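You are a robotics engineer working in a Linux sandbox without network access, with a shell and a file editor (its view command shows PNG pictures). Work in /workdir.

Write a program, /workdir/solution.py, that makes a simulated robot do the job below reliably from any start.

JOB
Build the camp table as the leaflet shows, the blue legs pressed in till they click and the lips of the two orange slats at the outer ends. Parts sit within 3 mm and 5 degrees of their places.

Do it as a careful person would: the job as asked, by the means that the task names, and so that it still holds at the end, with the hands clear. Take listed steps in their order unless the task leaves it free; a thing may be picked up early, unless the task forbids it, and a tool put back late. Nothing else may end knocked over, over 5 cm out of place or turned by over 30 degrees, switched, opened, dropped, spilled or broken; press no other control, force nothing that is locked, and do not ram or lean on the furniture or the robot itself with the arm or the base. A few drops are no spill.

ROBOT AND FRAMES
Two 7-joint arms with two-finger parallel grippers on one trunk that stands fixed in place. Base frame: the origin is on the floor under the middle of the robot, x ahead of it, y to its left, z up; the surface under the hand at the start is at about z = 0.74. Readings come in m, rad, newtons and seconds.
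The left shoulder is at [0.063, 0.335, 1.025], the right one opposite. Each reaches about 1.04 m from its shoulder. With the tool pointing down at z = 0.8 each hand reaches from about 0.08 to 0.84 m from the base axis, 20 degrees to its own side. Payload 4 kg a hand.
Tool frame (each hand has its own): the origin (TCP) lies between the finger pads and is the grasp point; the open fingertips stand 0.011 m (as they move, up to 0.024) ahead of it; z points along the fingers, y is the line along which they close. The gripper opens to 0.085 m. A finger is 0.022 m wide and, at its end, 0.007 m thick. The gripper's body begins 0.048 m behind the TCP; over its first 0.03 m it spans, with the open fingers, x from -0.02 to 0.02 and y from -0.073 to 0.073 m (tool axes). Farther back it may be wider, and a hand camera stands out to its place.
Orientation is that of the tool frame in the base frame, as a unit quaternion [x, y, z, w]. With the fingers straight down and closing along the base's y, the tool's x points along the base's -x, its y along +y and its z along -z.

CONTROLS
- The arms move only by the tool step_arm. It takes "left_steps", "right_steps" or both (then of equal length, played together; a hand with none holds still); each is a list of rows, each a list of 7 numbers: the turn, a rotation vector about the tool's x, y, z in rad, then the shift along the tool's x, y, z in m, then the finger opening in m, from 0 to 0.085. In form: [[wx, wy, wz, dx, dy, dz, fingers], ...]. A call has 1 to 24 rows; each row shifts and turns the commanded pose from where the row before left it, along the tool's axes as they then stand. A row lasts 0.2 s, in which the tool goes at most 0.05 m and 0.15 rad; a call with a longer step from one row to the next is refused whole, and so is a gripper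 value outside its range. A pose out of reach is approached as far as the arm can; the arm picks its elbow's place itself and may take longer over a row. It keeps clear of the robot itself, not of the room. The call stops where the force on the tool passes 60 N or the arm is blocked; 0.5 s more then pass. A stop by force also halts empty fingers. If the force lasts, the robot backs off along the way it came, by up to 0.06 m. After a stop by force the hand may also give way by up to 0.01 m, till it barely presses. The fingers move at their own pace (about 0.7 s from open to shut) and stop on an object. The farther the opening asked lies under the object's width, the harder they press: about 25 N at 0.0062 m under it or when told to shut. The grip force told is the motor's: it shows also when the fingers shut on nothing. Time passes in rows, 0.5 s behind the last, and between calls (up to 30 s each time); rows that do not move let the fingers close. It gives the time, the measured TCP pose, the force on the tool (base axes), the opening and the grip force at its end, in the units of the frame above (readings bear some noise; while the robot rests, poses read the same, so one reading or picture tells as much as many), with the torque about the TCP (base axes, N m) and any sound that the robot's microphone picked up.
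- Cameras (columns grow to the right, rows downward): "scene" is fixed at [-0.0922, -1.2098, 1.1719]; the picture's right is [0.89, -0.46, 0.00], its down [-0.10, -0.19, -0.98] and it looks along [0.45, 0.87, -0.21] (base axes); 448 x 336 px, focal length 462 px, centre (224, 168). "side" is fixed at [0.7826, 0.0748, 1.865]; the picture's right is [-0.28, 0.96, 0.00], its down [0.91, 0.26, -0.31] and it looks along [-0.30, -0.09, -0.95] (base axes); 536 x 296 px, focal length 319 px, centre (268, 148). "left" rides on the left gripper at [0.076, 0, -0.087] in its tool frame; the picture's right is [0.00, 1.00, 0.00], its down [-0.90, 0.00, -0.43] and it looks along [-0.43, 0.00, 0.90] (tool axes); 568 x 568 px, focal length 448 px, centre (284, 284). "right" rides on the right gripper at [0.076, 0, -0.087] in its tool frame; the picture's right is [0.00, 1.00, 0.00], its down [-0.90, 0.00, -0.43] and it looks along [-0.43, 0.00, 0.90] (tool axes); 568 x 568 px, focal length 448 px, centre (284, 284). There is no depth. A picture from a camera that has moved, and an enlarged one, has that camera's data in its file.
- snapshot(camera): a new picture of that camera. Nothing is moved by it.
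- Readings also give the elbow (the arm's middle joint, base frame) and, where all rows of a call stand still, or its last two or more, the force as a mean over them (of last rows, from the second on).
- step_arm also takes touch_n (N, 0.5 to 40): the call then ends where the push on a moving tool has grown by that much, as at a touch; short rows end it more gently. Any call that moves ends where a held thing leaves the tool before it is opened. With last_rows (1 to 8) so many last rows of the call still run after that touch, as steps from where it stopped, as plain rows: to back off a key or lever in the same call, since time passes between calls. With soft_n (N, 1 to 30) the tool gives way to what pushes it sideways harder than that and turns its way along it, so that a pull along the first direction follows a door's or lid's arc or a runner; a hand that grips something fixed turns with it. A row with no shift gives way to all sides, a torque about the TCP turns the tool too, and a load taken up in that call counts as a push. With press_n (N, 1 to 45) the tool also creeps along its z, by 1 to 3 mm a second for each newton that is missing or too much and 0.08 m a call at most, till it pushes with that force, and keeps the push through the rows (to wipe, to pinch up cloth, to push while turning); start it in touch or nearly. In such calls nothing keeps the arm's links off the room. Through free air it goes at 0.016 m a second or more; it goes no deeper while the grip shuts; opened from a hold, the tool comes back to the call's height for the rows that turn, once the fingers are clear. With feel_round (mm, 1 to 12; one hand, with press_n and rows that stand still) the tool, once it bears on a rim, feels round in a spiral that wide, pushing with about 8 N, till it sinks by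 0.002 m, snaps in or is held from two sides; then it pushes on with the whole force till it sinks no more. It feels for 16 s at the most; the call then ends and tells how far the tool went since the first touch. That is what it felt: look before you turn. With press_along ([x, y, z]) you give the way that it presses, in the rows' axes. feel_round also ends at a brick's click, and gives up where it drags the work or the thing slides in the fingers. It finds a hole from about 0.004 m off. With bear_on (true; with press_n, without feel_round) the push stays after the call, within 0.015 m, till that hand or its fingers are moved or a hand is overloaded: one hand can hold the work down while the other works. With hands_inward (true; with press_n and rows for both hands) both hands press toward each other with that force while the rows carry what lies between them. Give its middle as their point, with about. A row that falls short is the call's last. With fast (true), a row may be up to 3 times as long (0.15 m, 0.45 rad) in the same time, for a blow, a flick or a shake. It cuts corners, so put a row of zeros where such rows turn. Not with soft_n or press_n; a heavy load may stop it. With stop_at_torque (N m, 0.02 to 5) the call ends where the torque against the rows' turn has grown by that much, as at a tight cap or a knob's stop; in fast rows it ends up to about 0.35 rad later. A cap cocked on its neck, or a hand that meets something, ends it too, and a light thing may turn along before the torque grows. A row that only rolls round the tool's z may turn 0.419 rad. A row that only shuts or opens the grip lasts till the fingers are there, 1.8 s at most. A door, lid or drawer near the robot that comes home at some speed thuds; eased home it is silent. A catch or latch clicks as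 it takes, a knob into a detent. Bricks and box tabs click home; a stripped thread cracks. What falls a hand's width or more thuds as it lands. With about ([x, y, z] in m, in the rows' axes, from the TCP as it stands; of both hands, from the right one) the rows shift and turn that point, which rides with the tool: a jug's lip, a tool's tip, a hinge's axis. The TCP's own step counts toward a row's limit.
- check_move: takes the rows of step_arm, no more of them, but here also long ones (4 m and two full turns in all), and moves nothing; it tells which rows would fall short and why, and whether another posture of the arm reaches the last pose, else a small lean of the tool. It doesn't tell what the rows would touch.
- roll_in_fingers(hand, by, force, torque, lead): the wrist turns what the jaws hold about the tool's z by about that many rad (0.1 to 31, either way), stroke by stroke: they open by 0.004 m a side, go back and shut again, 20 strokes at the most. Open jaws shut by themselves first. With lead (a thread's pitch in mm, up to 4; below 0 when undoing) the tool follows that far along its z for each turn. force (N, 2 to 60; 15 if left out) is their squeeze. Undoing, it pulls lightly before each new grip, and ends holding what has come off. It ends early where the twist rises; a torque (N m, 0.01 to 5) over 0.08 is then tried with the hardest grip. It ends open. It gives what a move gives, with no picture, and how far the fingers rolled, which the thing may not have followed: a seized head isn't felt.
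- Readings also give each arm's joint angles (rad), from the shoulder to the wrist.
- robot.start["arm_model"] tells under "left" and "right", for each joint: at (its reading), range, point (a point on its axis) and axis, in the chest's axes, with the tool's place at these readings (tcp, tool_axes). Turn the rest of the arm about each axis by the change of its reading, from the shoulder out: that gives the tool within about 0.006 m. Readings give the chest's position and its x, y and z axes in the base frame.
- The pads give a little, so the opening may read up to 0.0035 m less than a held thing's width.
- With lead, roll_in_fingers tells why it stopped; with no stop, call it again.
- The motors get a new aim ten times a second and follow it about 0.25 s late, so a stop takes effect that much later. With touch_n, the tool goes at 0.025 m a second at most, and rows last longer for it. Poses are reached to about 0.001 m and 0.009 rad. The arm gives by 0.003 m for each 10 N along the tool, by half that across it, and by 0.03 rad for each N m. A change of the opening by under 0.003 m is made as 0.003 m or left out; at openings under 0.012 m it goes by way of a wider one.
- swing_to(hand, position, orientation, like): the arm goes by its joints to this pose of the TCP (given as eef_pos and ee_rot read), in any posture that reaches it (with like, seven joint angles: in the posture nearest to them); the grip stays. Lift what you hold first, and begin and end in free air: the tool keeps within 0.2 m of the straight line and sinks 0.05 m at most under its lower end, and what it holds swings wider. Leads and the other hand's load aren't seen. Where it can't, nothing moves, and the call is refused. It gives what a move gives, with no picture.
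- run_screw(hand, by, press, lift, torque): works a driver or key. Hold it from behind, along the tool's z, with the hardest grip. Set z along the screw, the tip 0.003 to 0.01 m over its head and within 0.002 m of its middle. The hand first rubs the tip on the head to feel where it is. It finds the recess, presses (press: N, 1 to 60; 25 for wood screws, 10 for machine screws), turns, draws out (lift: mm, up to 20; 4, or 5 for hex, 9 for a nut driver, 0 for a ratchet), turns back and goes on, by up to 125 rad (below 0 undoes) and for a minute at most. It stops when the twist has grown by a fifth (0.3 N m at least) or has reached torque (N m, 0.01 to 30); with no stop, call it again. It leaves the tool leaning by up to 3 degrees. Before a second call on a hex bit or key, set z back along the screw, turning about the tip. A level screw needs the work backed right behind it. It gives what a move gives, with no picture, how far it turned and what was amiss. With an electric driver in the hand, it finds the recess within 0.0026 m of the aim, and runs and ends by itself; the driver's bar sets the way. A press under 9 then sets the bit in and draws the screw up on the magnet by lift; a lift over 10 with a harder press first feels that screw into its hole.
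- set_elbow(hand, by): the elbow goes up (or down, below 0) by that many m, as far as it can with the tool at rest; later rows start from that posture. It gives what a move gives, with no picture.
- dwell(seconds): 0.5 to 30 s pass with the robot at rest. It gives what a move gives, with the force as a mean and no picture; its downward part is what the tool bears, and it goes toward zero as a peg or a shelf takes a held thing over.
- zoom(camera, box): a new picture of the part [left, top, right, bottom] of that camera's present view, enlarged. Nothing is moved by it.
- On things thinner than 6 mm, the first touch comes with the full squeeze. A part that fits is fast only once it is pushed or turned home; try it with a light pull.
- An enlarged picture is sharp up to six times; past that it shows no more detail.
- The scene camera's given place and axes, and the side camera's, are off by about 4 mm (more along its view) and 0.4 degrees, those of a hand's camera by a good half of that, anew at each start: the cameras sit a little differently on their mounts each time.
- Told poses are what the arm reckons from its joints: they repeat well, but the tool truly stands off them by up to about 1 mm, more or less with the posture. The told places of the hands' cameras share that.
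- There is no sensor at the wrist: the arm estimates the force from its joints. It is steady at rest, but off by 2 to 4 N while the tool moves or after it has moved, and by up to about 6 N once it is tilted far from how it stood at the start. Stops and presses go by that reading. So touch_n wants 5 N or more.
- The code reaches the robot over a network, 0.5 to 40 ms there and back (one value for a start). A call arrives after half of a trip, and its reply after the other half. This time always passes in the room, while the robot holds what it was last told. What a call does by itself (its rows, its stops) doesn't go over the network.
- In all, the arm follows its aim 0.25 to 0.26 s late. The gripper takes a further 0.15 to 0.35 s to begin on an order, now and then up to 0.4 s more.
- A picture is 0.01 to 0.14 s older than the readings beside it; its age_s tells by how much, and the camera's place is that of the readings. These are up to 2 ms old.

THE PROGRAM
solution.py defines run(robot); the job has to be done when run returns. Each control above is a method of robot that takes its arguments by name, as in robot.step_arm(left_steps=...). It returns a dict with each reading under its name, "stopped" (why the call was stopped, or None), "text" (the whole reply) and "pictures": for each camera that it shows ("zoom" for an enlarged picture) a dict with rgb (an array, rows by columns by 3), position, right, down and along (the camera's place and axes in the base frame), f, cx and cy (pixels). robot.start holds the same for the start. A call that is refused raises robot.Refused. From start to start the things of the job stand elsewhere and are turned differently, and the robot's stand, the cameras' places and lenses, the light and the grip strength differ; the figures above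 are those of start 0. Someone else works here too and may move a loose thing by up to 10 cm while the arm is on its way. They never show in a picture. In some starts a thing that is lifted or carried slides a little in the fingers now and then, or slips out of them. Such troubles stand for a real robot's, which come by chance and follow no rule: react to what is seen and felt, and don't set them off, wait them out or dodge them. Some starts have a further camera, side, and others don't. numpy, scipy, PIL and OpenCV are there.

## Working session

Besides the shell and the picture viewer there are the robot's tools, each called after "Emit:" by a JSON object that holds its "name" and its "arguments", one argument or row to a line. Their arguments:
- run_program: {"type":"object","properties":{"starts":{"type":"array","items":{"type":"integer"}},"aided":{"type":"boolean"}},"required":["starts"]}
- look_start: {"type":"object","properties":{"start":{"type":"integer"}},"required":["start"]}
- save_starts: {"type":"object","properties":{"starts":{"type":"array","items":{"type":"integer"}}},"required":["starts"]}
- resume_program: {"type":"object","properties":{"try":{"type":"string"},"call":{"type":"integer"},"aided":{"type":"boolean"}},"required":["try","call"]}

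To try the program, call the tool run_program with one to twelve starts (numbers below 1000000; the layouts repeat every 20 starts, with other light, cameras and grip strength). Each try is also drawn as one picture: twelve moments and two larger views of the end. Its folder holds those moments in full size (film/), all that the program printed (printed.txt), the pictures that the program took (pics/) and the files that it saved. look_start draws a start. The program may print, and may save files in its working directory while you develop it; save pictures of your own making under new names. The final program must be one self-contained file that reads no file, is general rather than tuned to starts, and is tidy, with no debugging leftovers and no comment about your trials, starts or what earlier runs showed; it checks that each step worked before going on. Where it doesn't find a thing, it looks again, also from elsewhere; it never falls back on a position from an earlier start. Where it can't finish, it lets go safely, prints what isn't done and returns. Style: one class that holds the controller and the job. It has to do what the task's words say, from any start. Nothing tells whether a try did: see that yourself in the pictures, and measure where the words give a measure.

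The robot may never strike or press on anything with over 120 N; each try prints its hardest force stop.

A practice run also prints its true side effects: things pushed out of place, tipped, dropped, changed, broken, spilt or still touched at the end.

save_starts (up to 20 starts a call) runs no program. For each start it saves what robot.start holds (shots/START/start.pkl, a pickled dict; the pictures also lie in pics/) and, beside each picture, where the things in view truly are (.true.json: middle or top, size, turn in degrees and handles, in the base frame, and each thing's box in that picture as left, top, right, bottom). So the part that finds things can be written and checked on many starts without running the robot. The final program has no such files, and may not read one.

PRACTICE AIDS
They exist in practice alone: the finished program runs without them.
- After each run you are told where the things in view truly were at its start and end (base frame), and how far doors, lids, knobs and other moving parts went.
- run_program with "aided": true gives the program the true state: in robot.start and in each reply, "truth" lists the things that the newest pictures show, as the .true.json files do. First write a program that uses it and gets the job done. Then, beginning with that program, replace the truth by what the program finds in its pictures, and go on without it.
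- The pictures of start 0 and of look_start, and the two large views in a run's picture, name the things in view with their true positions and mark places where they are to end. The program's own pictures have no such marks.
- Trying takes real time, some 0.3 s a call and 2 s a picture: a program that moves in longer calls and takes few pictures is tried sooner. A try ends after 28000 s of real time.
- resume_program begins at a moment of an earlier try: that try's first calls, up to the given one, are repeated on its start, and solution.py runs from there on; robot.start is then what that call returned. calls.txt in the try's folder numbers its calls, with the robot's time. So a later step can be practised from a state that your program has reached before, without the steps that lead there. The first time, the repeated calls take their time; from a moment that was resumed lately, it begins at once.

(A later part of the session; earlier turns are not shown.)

```bash
cd /workdir; cat > truth.py <<'E'
import json,glob,pickle
def things(s):
    out=[]
    for f in glob.glob(f'/workdir/shots/{s}/pics/*.true.json'):
        for t in json.load(open(f))['things']:
            if not any(o['name']==t['name'] and o['centre']==t['centre'] for o in out): out.append(t)
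    return sorted(out,key=lambda t:(t['name'],t['centre'][1]))
if __name__=='__main__':
  for s in range(20):
    st=pickle.load(open(f'shots/{s}/start.pkl','rb'))
    print('==',s,st['left_eef_pos'],st['right_eef_pos'],st['chest position'],list(st['pictures']))
    for t in things(s):
        print('   ',t['name'],t['centre'],t['yaw'],t['tilt'],t['foot_top_z'], t['size'] if s==0 else '', {k:v for k,v in t.items() if k not in('name','centre','yaw','tilt','foot_top_z','size','box')} or '')
E
python3 truth.py
```

```text
== 0 [0.5432, 0.0076, 1.0655] [0.4876, -0.3946, 1.0114] [0.0001, 0.0002, 1.0248] ['scene', 'right', 'left', 'side']
    bamboo slat [0.418, -0.259, 0.769] -90.0 0 [0.763, 0.775] [0.038, 0.19, 0.012] 
    bamboo slat [0.418, -0.191, 0.769] -90.0 0 [0.763, 0.775] [0.038, 0.19, 0.012] 
    bamboo slat [0.418, 0.259, 0.769] -90.0 0 [0.763, 0.775] [0.038, 0.19, 0.012] 
    bamboo slat [0.418, 0.327, 0.769] -90.0 0 [0.763, 0.775] [0.038, 0.19, 0.012] 
    bamboo slat [0.418, 0.395, 0.769] -90.0 0 [0.763, 0.775] [0.038, 0.19, 0.012] 
    black table skid [0.641, -0.294, 0.764] 48.0 11 [0.739, 0.788] [0.024, 0.164, 0.024] 
    black table skid [0.699, 0.263, 0.76] -78.0 6 [0.74, 0.78] [0.024, 0.164, 0.024] 
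    blue table leg [0.333, -0.4, 0.813] -90.0 0 [0.765, 0.862] [0.015, 0.015, 0.097] 
    blue table leg [0.388, -0.4, 0.813] -90.0 0 [0.765, 0.862] [0.015, 0.015, 0.097] 
    blue table leg [0.443, -0.4, 0.813] -90.0 0 [0.765, 0.862] [0.015, 0.015, 0.097] 
    blue table leg [0.498, -0.4, 0.813] -90.0 0 [0.765, 0.862] [0.015, 0.015, 0.097] 
    orange edge slat [0.418, -0.327, 0.773] -90.0 0 [0.763, 0.784] [0.038, 0.19, 0.021] 
    orange edge slat [0.418, 0.191, 0.773] -90.0 0 [0.763, 0.784] [0.038, 0.19, 0.021] 
    pegged table rail [0.561, -0.023, 0.77] -94.0 0 [0.755, 0.785] [0.292, 0.018, 0.03] 
    pegged table rail [0.618, -0.018, 0.77] -88.0 0 [0.755, 0.785] [0.292, 0.018, 0.03] 
    table spine [0.408, 0.043, 0.767] -36.0 0 [0.755, 0.779] [0.232, 0.044, 0.024] 
== 1 [0.4546, 0.069, 1.041] [0.5263, -0.4355, 1.0412] [-0.0, -0.0, 1.0248] ['scene', 'right', 'left', 'side']
    bamboo slat [0.562, -0.242, 0.769] -90.0 0 [0.763, 0.775]  
    bamboo slat [0.563, -0.174, 0.769] -90.0 0 [0.763, 0.775]  
    bamboo slat [0.566, 0.276, 0.769] -90.0 0 [0.763, 0.775]  
    bamboo slat [0.566, 0.344, 0.769] -90.0 0 [0.763, 0.775]  
    bamboo slat [0.566, 0.412, 0.769] -90.0 0 [0.763, 0.775]  
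    black table skid [0.804, -0.368, 0.762] -100.0 7 [0.74, 0.785]  
    black table skid [0.768, 0.396, 0.767] 87.0 0 [0.755, 0.779]  
    blue table leg [0.642, -0.384, 0.813] -90.0 0 [0.765, 0.862]  
    blue table leg [0.477, -0.383, 0.813] -90.0 0 [0.765, 0.862]  
    blue table leg [0.532, -0.383, 0.813] -90.0 0 [0.765, 0.862]  
    blue table leg [0.587, -0.383, 0.813] -90.0 0 [0.765, 0.862]  
    orange edge slat [0.562, -0.31, 0.773] -90.0 0 [0.763, 0.784]  
    orange edge slat [0.565, 0.208, 0.773] -90.0 0 [0.763, 0.784]  
    pegged table rail [0.699, 0.006, 0.77] -90.0 0 [0.755, 0.785]  
    pegged table rail [0.749, 0.006, 0.77] -90.0 0 [0.755, 0.785]  
    table spine [0.542, -0.038, 0.767] -47.0 0 [0.755, 0.779]  
== 2 [0.4558, 0.0614, 1.1092] [0.452, -0.4346, 1.0927] [0.0002, -0.0002, 1.0248] ['scene', 'right', 'left', 'side']
    bamboo slat [0.453, -0.236, 0.769] -90.0 0 [0.763, 0.775]  
    bamboo slat [0.452, -0.168, 0.769] -90.0 0 [0.763, 0.775]  
    bamboo slat [0.45, 0.282, 0.769] -90.0 0 [0.763, 0.775]  
    bamboo slat [0.449, 0.35, 0.769] -90.0 0 [0.763, 0.775]  
    bamboo slat [0.449, 0.418, 0.769] -90.0 0 [0.763, 0.775]  
    black table skid [0.694, -0.32, 0.752] -179.0 90 [0.74, 0.764]  
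    black table skid [0.683, 0.315, 0.752] 3.0 0 [0.74, 0.764]  
    blue table leg [0.369, -0.378, 0.813] -90.0 0 [0.765, 0.862]  
    blue table leg [0.424, -0.378, 0.813] -90.0 0 [0.765, 0.862]  
    blue table leg [0.479, -0.377, 0.813] -90.0 0 [0.765, 0.862]  
    blue table leg [0.534, -0.377, 0.813] -90.0 0 [0.765, 0.862]  
    orange edge slat [0.453, -0.304, 0.773] -90.0 0 [0.763, 0.784]  
    orange edge slat [0.45, 0.214, 0.773] -90.0 0 [0.763, 0.784]  
    pegged table rail [0.586, 0.013, 0.77] -90.0 0 [0.755, 0.785]  
    pegged table rail [0.636, 0.014, 0.77] -90.0 0 [0.755, 0.785]  
    table spine [0.429, -0.079, 0.767] 176.0 0 [0.755, 0.779]  
== 3 [0.4305, 0.1616, 1.0713] [0.452, -0.3022, 1.1052] [-0.0001, 0.0001, 1.0248] ['scene', 'right', 'left', 'side']
    bamboo slat [0.557, -0.148, 0.769] -91.0 0 [0.763, 0.775]  
    bamboo slat [0.558, -0.08, 0.769] -91.0 0 [0.763, 0.775]  
    bamboo slat [0.563, 0.37, 0.769] -91.0 0 [0.763, 0.775]  
    bamboo slat [0.564, 0.438, 0.769] -91.0 0 [0.763, 0.775]  
    bamboo slat [0.565, 0.506, 0.769] -91.0 0 [0.763, 0.775]  
    black table skid [0.83, -0.196, 0.76] -120.0 6 [0.739, 0.78]  
    black table skid [0.823, 0.437, 0.761] -101.0 7 [0.74, 0.782]  
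    blue table leg [0.635, -0.29, 0.813] -91.0 0 [0.765, 0.862]  
    blue table leg [0.525, -0.289, 0.813] -91.0 0 [0.765, 0.862]  
    blue table leg [0.58, -0.289, 0.813] -91.0 0 [0.765, 0.862]  
    blue table leg [0.47, -0.288, 0.813] -91.0 0 [0.765, 0.862]  
    orange edge slat [0.556, -0.216, 0.773] -91.0 0 [0.763, 0.784]  
    orange edge slat [0.563, 0.302, 0.773] -91.0 0 [0.763, 0.784]  
    pegged table rail [0.787, 0.038, 0.749] 91.0 90 [0.74, 0.758]  
    pegged table rail [0.695, 0.099, 0.77] -91.0 0 [0.755, 0.785]  
    table spine [0.534, 0.044, 0.767] 35.0 0 [0.755, 0.779]  
== 4 [0.5423, 0.0267, 1.0749] [0.4097, -0.5362, 1.1092] [0.0001, -0.0001, 1.0249] ['scene', 'right', 'left', 'side']
    bamboo slat [0.525, -0.321, 0.769] -90.0 0 [0.763, 0.775]  
    bamboo slat [0.525, -0.253, 0.769] -90.0 0 [0.763, 0.775]  
    bamboo slat [0.526, 0.197, 0.769] -90.0 0 [0.763, 0.775]  
    bamboo slat [0.527, 0.265, 0.769] -90.0 0 [0.763, 0.775]  
    bamboo slat [0.527, 0.333, 0.769] -90.0 0 [0.763, 0.775]  
    black table skid [0.753, -0.462, 0.763] -54.0 10 [0.739, 0.787]  
    black table skid [0.722, 0.339, 0.767] -102.0 0 [0.755, 0.779]  
    blue table leg [0.549, -0.462, 0.813] -90.0 0 [0.765, 0.862]  
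    blue table leg [0.604, -0.462, 0.813] -90.0 0 [0.765, 0.862]  
    blue table leg [0.439, -0.461, 0.813] -90.0 0 [0.765, 0.862]  
    blue table leg [0.494, -0.461, 0.813] -90.0 0 [0.765, 0.862]  
    orange edge slat [0.524, -0.389, 0.773] -90.0 0 [0.763, 0.784]  
    orange edge slat [0.526, 0.129, 0.773] -90.0 0 [0.763, 0.784]  
    pegged table rail [0.66, -0.072, 0.77] -90.0 0 [0.755, 0.785]  
    pegged table rail [0.71, -0.072, 0.77] -90.0 0 [0.755, 0.785]  
    table spine [0.487, -0.141, 0.767] -160.0 0 [0.755, 0.779]  
== 5 [0.4293, 0.165, 1.0952] [0.4563, -0.2959, 1.0583] [-0.0001, 0.0, 1.0248] ['scene', 'right', 'left', 'side']
    bamboo slat [0.468, -0.159, 0.769] -90.0 0 [0.763, 0.775]  
    bamboo slat [0.468, -0.091, 0.769] -90.0 0 [0.763, 0.775]  
    bamboo slat [0.468, 0.359, 0.769] -90.0 0 [0.763, 0.775]  
    bamboo slat [0.468, 0.427, 0.769] -90.0 0 [0.763, 0.775]  
    bamboo slat [0.468, 0.495, 0.769] -90.0 0 [0.763, 0.775]  
    black table skid [0.72, -0.241, 0.752] 15.0 0 [0.74, 0.764]  
    black table skid [0.686, 0.357, 0.765] 112.0 10 [0.739, 0.791]  
    blue table leg [0.383, -0.3, 0.813] -90.0 0 [0.765, 0.862]  
    blue table leg [0.438, -0.3, 0.813] -90.0 0 [0.765, 0.862]  
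    blue table leg [0.493, -0.3, 0.813] -90.0 0 [0.765, 0.862]  
    blue table leg [0.548, -0.3, 0.813] -90.0 0 [0.765, 0.862]  
    orange edge slat [0.468, -0.227, 0.773] -90.0 0 [0.763, 0.784]  
    orange edge slat [0.468, 0.291, 0.773] -90.0 0 [0.763, 0.784]  
    pegged table rail [0.603, 0.09, 0.77] -90.0 0 [0.755, 0.785]  
    pegged table rail [0.653, 0.09, 0.77] -90.0 0 [0.755, 0.785]  
    table spine [0.443, 0.098, 0.767] -122.0 0 [0.755, 0.779]  
== 6 [0.4281, 0.1652, 1.0748] [0.4747, -0.264, 1.067] [0.0001, 0.0001, 1.0248] ['scene', 'right', 'left', 'side']
    bamboo slat [0.563, -0.15, 0.769] -89.0 0 [0.763, 0.775]  
    bamboo slat [0.562, -0.082, 0.769] -89.0 0 [0.763, 0.775]  
    bamboo slat [0.552, 0.368, 0.769] -89.0 0 [0.763, 0.775]  
    bamboo slat [0.55, 0.436, 0.769] -89.0 0 [0.763, 0.775]  
    bamboo slat [0.549, 0.504, 0.769] -89.0 0 [0.763, 0.775]  
    black table skid [0.787, -0.209, 0.763] 32.0 14 [0.739, 0.787]  
    black table skid [0.821, 0.424, 0.76] 68.0 6 [0.74, 0.78]  
    blue table leg [0.481, -0.293, 0.813] -89.0 0 [0.765, 0.862]  
    blue table leg [0.536, -0.292, 0.813] -89.0 0 [0.765, 0.862]  
    blue table leg [0.591, -0.291, 0.813] -89.0 0 [0.765, 0.862]  
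    blue table leg [0.646, -0.289, 0.813] -89.0 0 [0.765, 0.862]  
    orange edge slat [0.565, -0.218, 0.773] -89.0 0 [0.763, 0.784]  
    orange edge slat [0.553, 0.3, 0.773] -89.0 0 [0.763, 0.784]  
    pegged table rail [0.693, 0.102, 0.77] -89.0 0 [0.755, 0.785]  
    pegged table rail [0.743, 0.103, 0.77] -89.0 0 [0.755, 0.785]  
    table spine [0.528, 0.067, 0.767] 32.0 0 [0.755, 0.779]  
== 7 [0.4522, 0.0852, 1.1045] [0.5308, -0.4354, 1.0276] [0.0, 0.0001, 1.0248] ['scene', 'right', 'left', 'side']
    bamboo slat [0.401, -0.226, 0.769] -92.0 0 [0.763, 0.775]  
    bamboo slat [0.403, -0.158, 0.769] -92.0 0 [0.763, 0.775]  
    bamboo slat [0.416, 0.292, 0.769] -92.0 0 [0.763, 0.775]  
    bamboo slat [0.418, 0.36, 0.769] -92.0 0 [0.763, 0.775]  
    bamboo slat [0.42, 0.428, 0.769] -92.0 0 [0.763, 0.775]  
    black table skid [0.646, -0.264, 0.762] 84.0 7 [0.74, 0.784]  
    black table skid [0.606, 0.424, 0.767] 162.0 0 [0.755, 0.779]  
    blue table leg [0.477, -0.369, 0.813] -92.0 0 [0.765, 0.862]  
    blue table leg [0.422, -0.367, 0.813] -92.0 0 [0.765, 0.862]  
    blue table leg [0.367, -0.366, 0.813] -92.0 0 [0.765, 0.862]  
    blue table leg [0.312, -0.364, 0.813] -92.0 0 [0.765, 0.862]  
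    orange edge slat [0.399, -0.294, 0.773] -92.0 0 [0.763, 0.784]  
    orange edge slat [0.414, 0.224, 0.773] -92.0 0 [0.763, 0.784]  
    pegged table rail [0.593, 0.018, 0.77] -92.0 0 [0.755, 0.785]  
    pegged table rail [0.543, 0.019, 0.77] -92.0 0 [0.755, 0.785]  
    table spine [0.354, -0.017, 0.767] 142.0 0 [0.755, 0.779]  
== 8 [0.5434, 0.0006, 1.0682] [0.4052, -0.5328, 1.1091] [0.0, 0.0, 1.0251] ['scene', 'right', 'left', 'side']
    bamboo slat [0.37, -0.307, 0.769] -90.0 0 [0.763, 0.775]  
    bamboo slat [0.37, -0.239, 0.769] -90.0 0 [0.763, 0.775]  
    bamboo slat [0.367, 0.211, 0.769] -90.0 0 [0.763, 0.775]  
    bamboo slat [0.366, 0.279, 0.769] -90.0 0 [0.763, 0.775]  
    bamboo slat [0.366, 0.347, 0.769] -90.0 0 [0.763, 0.775]  
    black table skid [0.607, -0.412, 0.763] -95.0 8 [0.74, 0.786]  
    black table skid [0.541, 0.327, 0.767] -28.0 0 [0.755, 0.779]  
    blue table leg [0.286, -0.448, 0.813] -90.0 0 [0.765, 0.862]  
    blue table leg [0.341, -0.448, 0.813] -90.0 0 [0.765, 0.862]  
    blue table leg [0.396, -0.448, 0.813] -90.0 0 [0.765, 0.862]  
    blue table leg [0.451, -0.447, 0.813] -90.0 0 [0.765, 0.862]  
    orange edge slat [0.371, -0.375, 0.773] -90.0 0 [0.763, 0.784]  
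    orange edge slat [0.367, 0.143, 0.773] -90.0 0 [0.763, 0.784]  
    pegged table rail [0.504, -0.057, 0.77] -90.0 0 [0.755, 0.785]  
    pegged table rail [0.539, -0.045, 0.77] 89.0 0 [0.755, 0.785]  
    table spine [0.359, -0.017, 0.767] -92.0 0 [0.755, 0.779]  
== 9 [0.452, 0.0836, 1.1011] [0.4913, -0.3898, 1.0016] [0.0001, -0.0, 1.0249] ['scene', 'right', 'left', 'side']
    bamboo slat [0.358, -0.199, 0.769] -92.0 0 [0.763, 0.775]  
    bamboo slat [0.36, -0.131, 0.769] -92.0 0 [0.763, 0.775]  
    bamboo slat [0.373, 0.319, 0.769] -92.0 0 [0.763, 0.775]  
    bamboo slat [0.375, 0.387, 0.769] -92.0 0 [0.763, 0.775]  
    bamboo slat [0.377, 0.455, 0.769] -92.0 0 [0.763, 0.775]  
    black table skid [0.585, -0.344, 0.752] -179.0 0 [0.74, 0.764]  
    black table skid [0.605, 0.378, 0.752] -178.0 0 [0.74, 0.764]  
    blue table leg [0.434, -0.342, 0.813] -92.0 0 [0.765, 0.862]  
    blue table leg [0.379, -0.341, 0.813] -92.0 0 [0.765, 0.862]  
    blue table leg [0.324, -0.339, 0.813] -92.0 0 [0.765, 0.862]  
    blue table leg [0.269, -0.338, 0.813] -92.0 0 [0.765, 0.862]  
    orange edge slat [0.356, -0.267, 0.773] -92.0 0 [0.763, 0.784]  
    orange edge slat [0.371, 0.251, 0.773] -92.0 0 [0.763, 0.784]  
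    pegged table rail [0.55, 0.044, 0.77] -92.0 0 [0.755, 0.785]  
    pegged table rail [0.5, 0.046, 0.77] -92.0 0 [0.755, 0.785]  
    table spine [0.309, 0.044, 0.767] 119.0 0 [0.755, 0.779]  
== 10 [0.5342, 0.1002, 1.0239] [0.4939, -0.4642, 1.0603] [0.0001, 0.0, 1.0248] ['scene', 'right', 'left', 'side']
    bamboo slat [0.546, -0.272, 0.769] -92.0 0 [0.763, 0.775]  
    bamboo slat [0.548, -0.205, 0.769] -92.0 0 [0.763, 0.775]  
    bamboo slat [0.56, 0.245, 0.769] -92.0 0 [0.763, 0.775]  
    bamboo slat [0.562, 0.313, 0.769] -92.0 0 [0.763, 0.775]  
    bamboo slat [0.564, 0.381, 0.769] -92.0 0 [0.763, 0.775]  
    black table skid [0.793, -0.378, 0.752] -177.0 0 [0.74, 0.764]  
    black table skid [0.827, 0.322, 0.761] -85.0 6 [0.74, 0.782]  
    blue table leg [0.622, -0.416, 0.813] -92.0 0 [0.765, 0.862]  
    blue table leg [0.567, -0.414, 0.813] -92.0 0 [0.765, 0.862]  
    blue table leg [0.512, -0.413, 0.813] -92.0 0 [0.765, 0.862]  
    blue table leg [0.457, -0.411, 0.813] -92.0 0 [0.765, 0.862]  
    orange edge slat [0.544, -0.34, 0.773] -92.0 0 [0.763, 0.784]  
    orange edge slat [0.558, 0.177, 0.773] -92.0 0 [0.763, 0.784]  
    pegged table rail [0.738, -0.029, 0.77] -92.0 0 [0.755, 0.785]  
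    pegged table rail [0.688, -0.027, 0.77] -92.0 0 [0.755, 0.785]  
    table spine [0.501, -0.009, 0.767] 56.0 0 [0.755, 0.779]  
== 11 [0.437, 0.1427, 1.0612] [0.4549, -0.2973, 1.0274] [0.0001, 0.0, 1.0249] ['scene', 'right', 'left', 'side']
    bamboo slat [0.578, -0.194, 0.769] -90.0 0 [0.763, 0.775]  
    bamboo slat [0.578, -0.126, 0.769] -90.0 0 [0.763, 0.775]  
    bamboo slat [0.579, 0.324, 0.769] -90.0 0 [0.763, 0.775]  
    bamboo slat [0.579, 0.392, 0.769] -90.0 0 [0.763, 0.775]  
    bamboo slat [0.579, 0.46, 0.769] -90.0 0 [0.763, 0.775]  
    black table skid [0.803, -0.303, 0.764] 129.0 10 [0.739, 0.788]  
    black table skid [0.824, 0.388, 0.762] -110.0 7 [0.739, 0.784]  
    blue table leg [0.493, -0.335, 0.813] -90.0 0 [0.765, 0.862]  
    blue table leg [0.548, -0.335, 0.813] -90.0 0 [0.765, 0.862]  
    blue table leg [0.603, -0.335, 0.813] -90.0 0 [0.765, 0.862]  
    blue table leg [0.658, -0.335, 0.813] -90.0 0 [0.765, 0.862]  
    orange edge slat [0.578, -0.262, 0.773] -90.0 0 [0.763, 0.784]  
    orange edge slat [0.578, 0.256, 0.773] -90.0 0 [0.763, 0.784]  
    pegged table rail [0.713, 0.055, 0.77] -90.0 0 [0.755, 0.785]  
    pegged table rail [0.763, 0.055, 0.77] -90.0 0 [0.755, 0.785]  
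    table spine [0.547, 0.037, 0.767] 148.0 0 [0.755, 0.779]  
== 12 [0.3747, -0.0319, 1.053] [0.5537, -0.5131, 1.0121] [-0.0, 0.0001, 1.0248] ['scene', 'right', 'left', 'side']
    bamboo slat [0.458, -0.304, 0.769] -92.0 0 [0.763, 0.775]  
    bamboo slat [0.46, -0.236, 0.769] -92.0 0 [0.763, 0.775]  
    bamboo slat [0.475, 0.214, 0.769] -92.0 0 [0.763, 0.775]  
    bamboo slat [0.477, 0.282, 0.769] -92.0 0 [0.763, 0.775]  
    bamboo slat [0.479, 0.35, 0.769] -92.0 0 [0.763, 0.775]  
    black table skid [0.652, -0.413, 0.767] -58.0 0 [0.755, 0.779]  
    black table skid [0.632, 0.306, 0.767] -169.0 0 [0.755, 0.779]  
    blue table leg [0.534, -0.447, 0.813] -92.0 0 [0.765, 0.862]  
    blue table leg [0.479, -0.445, 0.813] -92.0 0 [0.765, 0.862]  
    blue table leg [0.424, -0.444, 0.813] -92.0 0 [0.765, 0.862]  
    blue table leg [0.369, -0.442, 0.813] -92.0 0 [0.765, 0.862]  
    orange edge slat [0.456, -0.372, 0.773] -92.0 0 [0.763, 0.784]  
    orange edge slat [0.473, 0.146, 0.773] -92.0 0 [0.763, 0.784]  
    pegged table rail [0.651, -0.061, 0.77] -92.0 0 [0.755, 0.785]  
    pegged table rail [0.601, -0.059, 0.77] -92.0 0 [0.755, 0.785]  
    table spine [0.411, -0.127, 0.767] 178.0 0 [0.755, 0.779]  
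== 13 [0.4294, 0.1648, 1.0793] [0.5029, -0.2054, 1.0141] [-0.0001, -0.0, 1.0249] ['scene', 'right', 'left', 'side']
    bamboo slat [0.518, -0.159, 0.769] -90.0 0 [0.763, 0.775]  
    bamboo slat [0.518, -0.091, 0.769] -90.0 0 [0.763, 0.775]  
    bamboo slat [0.518, 0.359, 0.769] -90.0 0 [0.763, 0.775]  
    bamboo slat [0.518, 0.427, 0.769] -90.0 0 [0.763, 0.775]  
    bamboo slat [0.518, 0.495, 0.769] -90.0 0 [0.763, 0.775]  
    black table skid [0.778, -0.208, 0.76] 130.0 7 [0.739, 0.781]  
    black table skid [0.786, 0.41, 0.76] 54.0 7 [0.739, 0.78]  
    blue table leg [0.433, -0.3, 0.813] -90.0 0 [0.765, 0.862]  
    blue table leg [0.488, -0.3, 0.813] -90.0 0 [0.765, 0.862]  
    blue table leg [0.543, -0.3, 0.813] -90.0 0 [0.765, 0.862]  
    blue table leg [0.598, -0.3, 0.813] -90.0 0 [0.765, 0.862]  
    orange edge slat [0.518, -0.227, 0.773] -90.0 0 [0.763, 0.784]  
    orange edge slat [0.518, 0.291, 0.773] -90.0 0 [0.763, 0.784]  
    pegged table rail [0.653, 0.09, 0.77] -90.0 0 [0.755, 0.785]  
    pegged table rail [0.703, 0.09, 0.77] -90.0 0 [0.755, 0.785]  
    table spine [0.551, 0.105, 0.767] -108.0 0 [0.755, 0.779]  
== 14 [0.5377, 0.0776, 1.0174] [0.4833, -0.4002, 1.0043] [-0.0001, -0.0001, 1.0249] ['scene', 'right', 'left', 'side']
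    bamboo slat [0.368, -0.209, 0.769] -90.0 0 [0.763, 0.775]  
    bamboo slat [0.368, -0.141, 0.769] -90.0 0 [0.763, 0.775]  
    bamboo slat [0.368, 0.309, 0.769] -90.0 0 [0.763, 0.775]  
    bamboo slat [0.368, 0.377, 0.769] -90.0 0 [0.763, 0.775]  
    bamboo slat [0.368, 0.445, 0.769] -90.0 0 [0.763, 0.775]  
    black table skid [0.641, -0.264, 0.76] -66.0 6 [0.74, 0.78]  
    black table skid [0.586, 0.277, 0.765] 90.0 9 [0.74, 0.79]  
    blue table leg [0.283, -0.35, 0.813] -90.0 0 [0.765, 0.862]  
    blue table leg [0.338, -0.35, 0.813] -90.0 0 [0.765, 0.862]  
    blue table leg [0.393, -0.35, 0.813] -90.0 0 [0.765, 0.862]  
    blue table leg [0.448, -0.35, 0.813] -90.0 0 [0.765, 0.862]  
    orange edge slat [0.368, -0.277, 0.773] -90.0 0 [0.763, 0.784]  
    orange edge slat [0.368, 0.241, 0.773] -90.0 0 [0.763, 0.784]  
    pegged table rail [0.503, 0.04, 0.77] -90.0 0 [0.755, 0.785]  
    pegged table rail [0.553, 0.04, 0.77] -90.0 0 [0.755, 0.785]  
    table spine [0.357, 0.01, 0.767] 150.0 0 [0.755, 0.779]  
== 15 [0.3748, 0.034, 1.0158] [0.4899, -0.3921, 1.022] [-0.0001, -0.0002, 1.0248] ['scene', 'right', 'left', 'side']
    bamboo slat [0.453, -0.243, 0.769] -90.0 0 [0.763, 0.775]  
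    bamboo slat [0.453, -0.175, 0.769] -90.0 0 [0.763, 0.775]  
    bamboo slat [0.45, 0.275, 0.769] -90.0 0 [0.763, 0.775]  
    bamboo slat [0.45, 0.343, 0.769] -90.0 0 [0.763, 0.775]  
    bamboo slat [0.449, 0.411, 0.769] -90.0 0 [0.763, 0.775]  
    black table skid [0.652, -0.381, 0.767] -169.0 0 [0.755, 0.779]  
    black table skid [0.713, 0.27, 0.761] -82.0 6 [0.74, 0.782]  
    blue table leg [0.369, -0.384, 0.813] -90.0 0 [0.765, 0.862]  
    blue table leg [0.424, -0.384, 0.813] -90.0 0 [0.765, 0.862]  
    blue table leg [0.479, -0.384, 0.813] -90.0 0 [0.765, 0.862]  
    blue table leg [0.534, -0.383, 0.813] -90.0 0 [0.765, 0.862]  
    orange edge slat [0.453, -0.311, 0.773] -90.0 0 [0.763, 0.784]  
    orange edge slat [0.451, 0.207, 0.773] -90.0 0 [0.763, 0.784]  
    pegged table rail [0.587, 0.007, 0.77] -90.0 0 [0.755, 0.785]  
    pegged table rail [0.637, 0.007, 0.77] -90.0 0 [0.755, 0.785]  
    table spine [0.397, 0.033, 0.767] 83.0 0 [0.755, 0.779]  
== 16 [0.5135, 0.177, 1.0069] [0.5264, -0.3412, 1.0052] [0.0001, 0.0, 1.0249] ['scene', 'right', 'left', 'side']
    bamboo slat [0.529, -0.163, 0.769] -90.0 0 [0.763, 0.775]  
    bamboo slat [0.529, -0.095, 0.769] -90.0 0 [0.763, 0.775]  
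    bamboo slat [0.529, 0.355, 0.769] -90.0 0 [0.763, 0.775]  
    bamboo slat [0.529, 0.423, 0.769] -90.0 0 [0.763, 0.775]  
    bamboo slat [0.529, 0.491, 0.769] -90.0 0 [0.763, 0.775]  
    black table skid [0.73, -0.314, 0.767] -162.0 0 [0.755, 0.779]  
    black table skid [0.698, 0.441, 0.767] -13.0 0 [0.755, 0.779]  
    blue table leg [0.444, -0.304, 0.813] -90.0 0 [0.765, 0.862]  
    blue table leg [0.499, -0.304, 0.813] -90.0 0 [0.765, 0.862]  
    blue table leg [0.554, -0.304, 0.813] -90.0 0 [0.765, 0.862]  
    blue table leg [0.609, -0.304, 0.813] -90.0 0 [0.765, 0.862]  
    orange edge slat [0.529, -0.231, 0.773] -90.0 0 [0.763, 0.784]  
    orange edge slat [0.529, 0.287, 0.773] -90.0 0 [0.763, 0.784]  
    pegged table rail [0.664, 0.086, 0.77] -90.0 0 [0.755, 0.785]  
    pegged table rail [0.714, 0.086, 0.77] -90.0 0 [0.755, 0.785]  
    table spine [0.488, 0.072, 0.767] 16.0 0 [0.755, 0.779]  
== 17 [0.4421, 0.1257, 1.0891] [0.4939, -0.4244, 1.0655] [-0.0, 0.0001, 1.0248] ['scene', 'right', 'left', 'side']
    bamboo slat [0.468, -0.209, 0.769] -90.0 0 [0.763, 0.775]  
    bamboo slat [0.468, -0.141, 0.769] -90.0 0 [0.763, 0.775]  
    bamboo slat [0.468, 0.309, 0.769] -90.0 0 [0.763, 0.775]  
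    bamboo slat [0.468, 0.377, 0.769] -90.0 0 [0.763, 0.775]  
    bamboo slat [0.468, 0.445, 0.769] -90.0 0 [0.763, 0.775]  
    black table skid [0.688, -0.274, 0.765] 79.0 9 [0.74, 0.79]  
    black table skid [0.705, 0.412, 0.752] 170.0 0 [0.74, 0.764]  
    blue table leg [0.383, -0.35, 0.813] -90.0 0 [0.765, 0.862]  
    blue table leg [0.438, -0.35, 0.813] -90.0 0 [0.765, 0.862]  
    blue table leg [0.493, -0.35, 0.813] -90.0 0 [0.765, 0.862]  
    blue table leg [0.548, -0.35, 0.813] -90.0 0 [0.765, 0.862]  
    orange edge slat [0.468, -0.277, 0.773] -90.0 0 [0.763, 0.784]  
    orange edge slat [0.468, 0.241, 0.773] -90.0 0 [0.763, 0.784]  
    pegged table rail [0.658, -0.004, 0.77] 88.0 0 [0.755, 0.785]  
    pegged table rail [0.603, 0.04, 0.77] -90.0 0 [0.755, 0.785]  
    table spine [0.464, 0.017, 0.767] -105.0 0 [0.755, 0.779]  
== 18 [0.456, 0.0518, 1.0137] [0.4591, -0.4272, 1.0731] [-0.0002, 0.0, 1.0248] ['scene', 'right', 'left', 'side']
    bamboo slat [0.516, -0.296, 0.769] -90.0 0 [0.763, 0.775]  
    bamboo slat [0.515, -0.228, 0.769] -90.0 0 [0.763, 0.775]  
    bamboo slat [0.511, 0.222, 0.769] -90.0 0 [0.763, 0.775]  
    bamboo slat [0.511, 0.29, 0.769] -90.0 0 [0.763, 0.775]  
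    bamboo slat [0.51, 0.358, 0.769] -90.0 0 [0.763, 0.775]  
    black table skid [0.769, -0.384, 0.761] -112.0 7 [0.739, 0.783]  
    black table skid [0.688, 0.316, 0.767] -5.0 0 [0.755, 0.779]  
    blue table leg [0.432, -0.438, 0.813] -90.0 0 [0.765, 0.862]  
    blue table leg [0.487, -0.437, 0.813] -90.0 0 [0.765, 0.862]  
    blue table leg [0.542, -0.437, 0.813] -90.0 0 [0.765, 0.862]  
    blue table leg [0.597, -0.436, 0.813] -90.0 0 [0.765, 0.862]  
    orange edge slat [0.517, -0.364, 0.773] -90.0 0 [0.763, 0.784]  
    orange edge slat [0.512, 0.154, 0.773] -90.0 0 [0.763, 0.784]  
    pegged table rail [0.699, -0.046, 0.77] -90.0 0 [0.755, 0.785]  
    pegged table rail [0.414, -0.033, 0.77] -113.0 0 [0.755, 0.785]  
    table spine [0.587, -0.041, 0.767] 64.0 0 [0.755, 0.779]  
== 19 [0.4542, 0.0708, 1.0984] [0.435, -0.3262, 1.0691] [-0.0002, -0.0002, 1.0248] ['scene', 'right', 'left', 'side']
    bamboo slat [0.357, -0.17, 0.769] -90.0 0 [0.763, 0.775]  
    bamboo slat [0.357, -0.102, 0.769] -90.0 0 [0.763, 0.775]  
    bamboo slat [0.355, 0.348, 0.769] -90.0 0 [0.763, 0.775]  
    bamboo slat [0.355, 0.416, 0.769] -90.0 0 [0.763, 0.775]  
    bamboo slat [0.355, 0.484, 0.769] -90.0 0 [0.763, 0.775]  
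    black table skid [0.524, -0.357, 0.767] 151.0 0 [0.755, 0.779]  
    black table skid [0.618, 0.445, 0.752] -170.0 0 [0.74, 0.764]  
    blue table leg [0.272, -0.311, 0.813] -90.0 0 [0.765, 0.862]  
    blue table leg [0.327, -0.311, 0.813] -90.0 0 [0.765, 0.862]  
    blue table leg [0.382, -0.311, 0.813] -90.0 0 [0.765, 0.862]  
    blue table leg [0.437, -0.31, 0.813] -90.0 0 [0.765, 0.862]  
    orange edge slat [0.357, -0.238, 0.773] -90.0 0 [0.763, 0.784]  
    orange edge slat [0.356, 0.28, 0.773] -90.0 0 [0.763, 0.784]  
    pegged table rail [0.492, -0.121, 0.77] -91.0 0 [0.755, 0.785]  
    pegged table rail [0.548, 0.133, 0.77] -96.0 0 [0.755, 0.785]  
    table spine [0.279, 0.106, 0.767] 116.0 0 [0.755, 0.779]  
```

```bash
cd /workdir; mkdir -p tmp; python3 -c "
from PIL import Image
im=Image.open('shots/0/pics/000_left.png').rotate(180).resize((1400,1400),Image.LANCZOS); im.save('tmp/a.png')
ims=[Image.open(f'shots/{s}/pics/000_side.png') for s in range(20)]
print([i.size for i in ims])
W=Image.new('RGB',(1800,1400))
for k,i in enumerate(ims[:12]):
    i=i.copy(); i.thumbnail((600,350)); W.paste(i,((k%3)*600,(k//3)*350))
W.save('tmp/b.png')
"
```

```text
[(536, 296), (536, 296), (536, 296), (536, 296), (536, 296), (536, 296), (536, 296), (536, 296), (536, 296), (536, 296), (536, 296), (536, 296), (536, 296), (536, 296), (536, 296), (536, 296), (536, 296), (536, 296), (536, 296), (536, 296)]
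```

View /workdir/tmp/a.png

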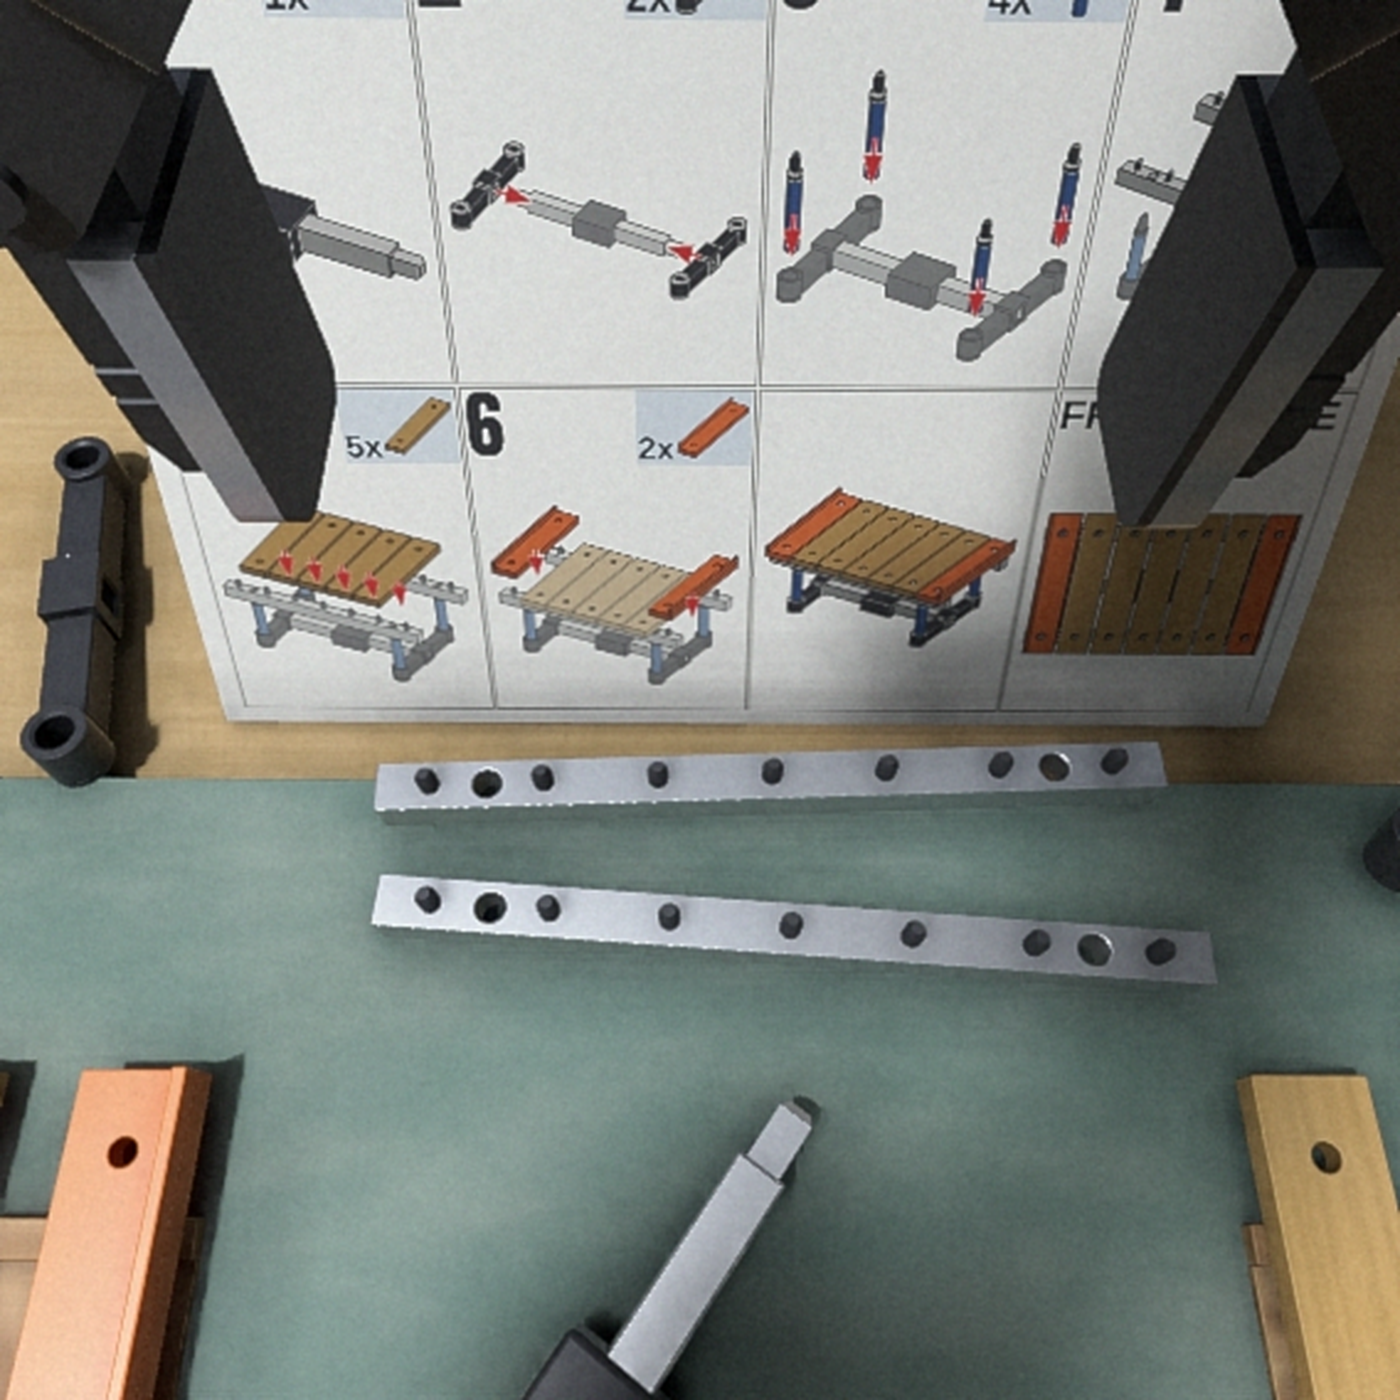

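View /workdir/tmp/b.png

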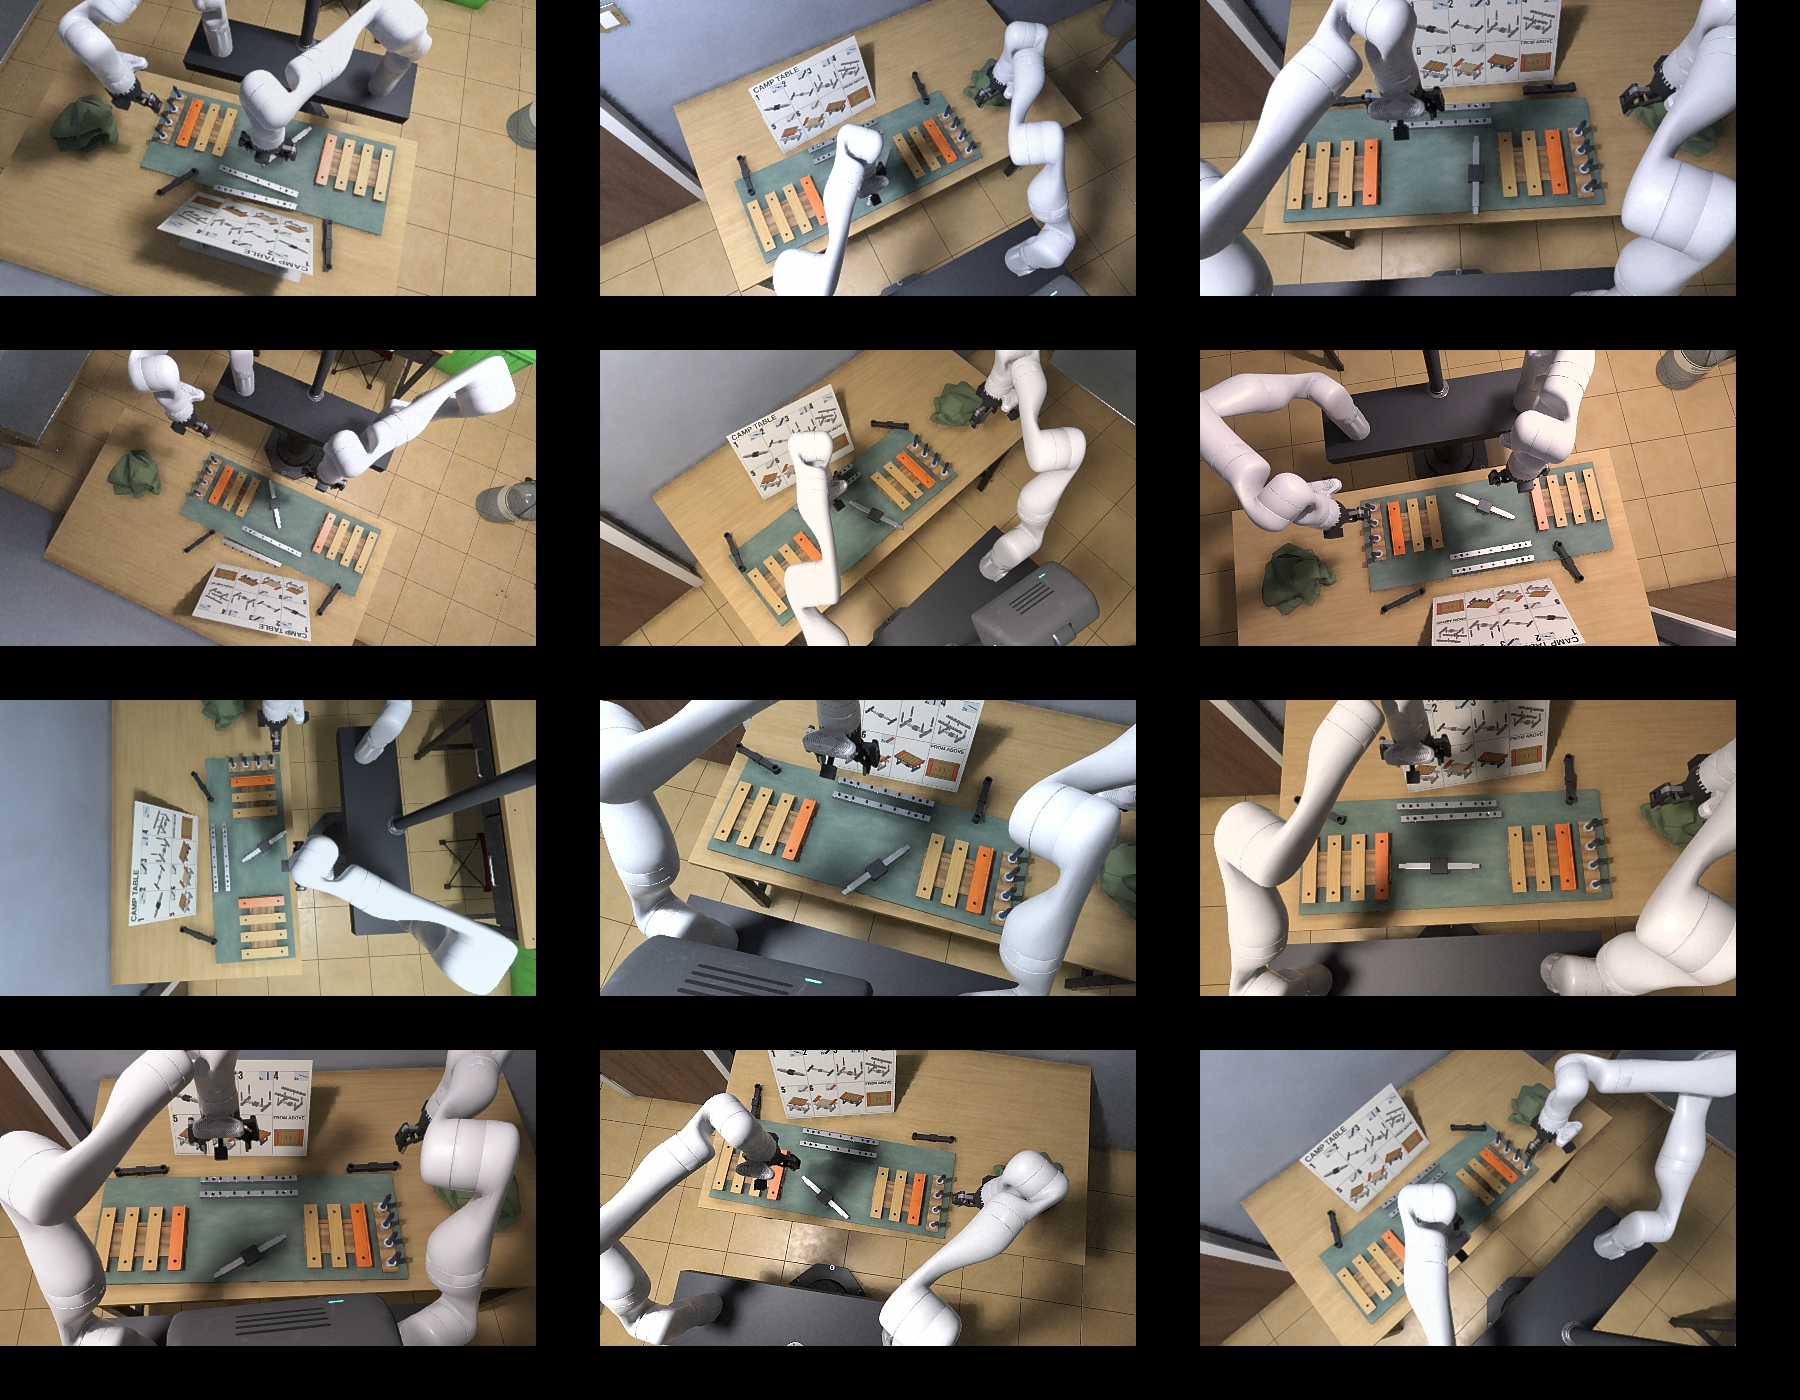

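```bash
cd /workdir; cat > solution.py <<'E'
import numpy as np, pickle, time
from scipy.spatial.transform import Rotation as Rot
def down(yaw, pitch=0.0):
    return Rot.from_euler('z',yaw,degrees=True).as_matrix()@Rot.from_euler('y',pitch,degrees=True).as_matrix()@np.diag([-1.,1,-1])
class C:
    def __init__(s,r):
        s.r=r; s.last=r.start; s.op={'left':.085,'right':.085}
    def pose(s,h):
        return np.array(s.last[h+'_eef_pos']),Rot.from_quat(s.last[h+'_ee_rot']).as_matrix()
    def go(s,h,p,R):
        p0,R0=s.pose(h); p=np.array(p)
        w=Rot.from_matrix(R0.T@R).as_rotvec()
        n=int(max(1,np.ceil(np.linalg.norm(p-p0)/.045),np.ceil(np.linalg.norm(w)/.14)))
        rows=[]
        for i in range(n):
            Ri=R0@Rot.from_rotvec(w*i/n).as_matrix()
            rows.append([*(w/n),*(Ri.T@(p-p0)/n),s.op[h]])
        for i in range(0,n,24):
            t=time.time()
            s.last=s.r.step_arm(**{h+'_steps':[list(map(float,x)) for x in rows[i:i+24]]})
        q,Q=s.pose(h)
        print(h,'go',p,'err',np.round((q-p)*1000,1),np.round(Rot.from_matrix(Q@R.T).as_rotvec(),4),s.last['stopped'],s.last[h+'_joint angles'],list(s.last['pictures']),round(time.time()-t,2))
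def run(robot):
    c=C(robot)
    print(dir(robot))
    c.go('left',[0.50,0.0,1.0],down(0,-30)); print(c.last['text'])
    t=time.time(); r=robot.snapshot(camera='left'); print(r['text'],time.time()-t)
    c.go('left',[0.50,0.0,1.05],down(0,-10))
    robot.snapshot(camera='left')
    c.go('left',[0.45,0.0,1.05],down(0,-45))
    robot.snapshot(camera='left')
    t=time.time();r=robot.zoom(camera='left',box=[84,84,284,284]); print(r['text'],time.time()-t,{k:(v if k!='rgb' else v.shape) for k,v in r['pictures']['zoom'].items()})
    robot.zoom(camera='left',box=[284,84,484,284])
    robot.zoom(camera='left',box=[84,244,284,444])
    robot.zoom(camera='left',box=[284,244,484,444])
    c.go('left',[0.45,0.043,0.92],down(0))
    robot.snapshot(camera='left')
    c.go('left',[0.408,0.043,0.86],down(54))
    robot.snapshot(camera='left')
    c.go('left',[0.408,0.043,0.95],down(0))
    c.go('left',[0.699,0.263,0.95],down(0))
    c.go('left',[0.699,0.263,0.85],down(0))
    robot.snapshot(camera='left')
    c.go('left',[0.699,0.30,0.90],down(-60))
    robot.snapshot(camera='left')
    c.go('right',[0.44,-0.4,0.95],down(0))
    robot.snapshot(camera='right')
    c.go('right',[0.44,-0.47,0.93],down(90,-30))
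    robot.snapshot(camera='right')
    print(robot.check_move(right_steps=[[0,0,3.0,0,0,0,0.085],[0,0,3.0,0,0,0,0.085]]))
    try:
        import truth; print('import ok')
    except Exception as e: print(e)
E
```

```text
(no output)
```

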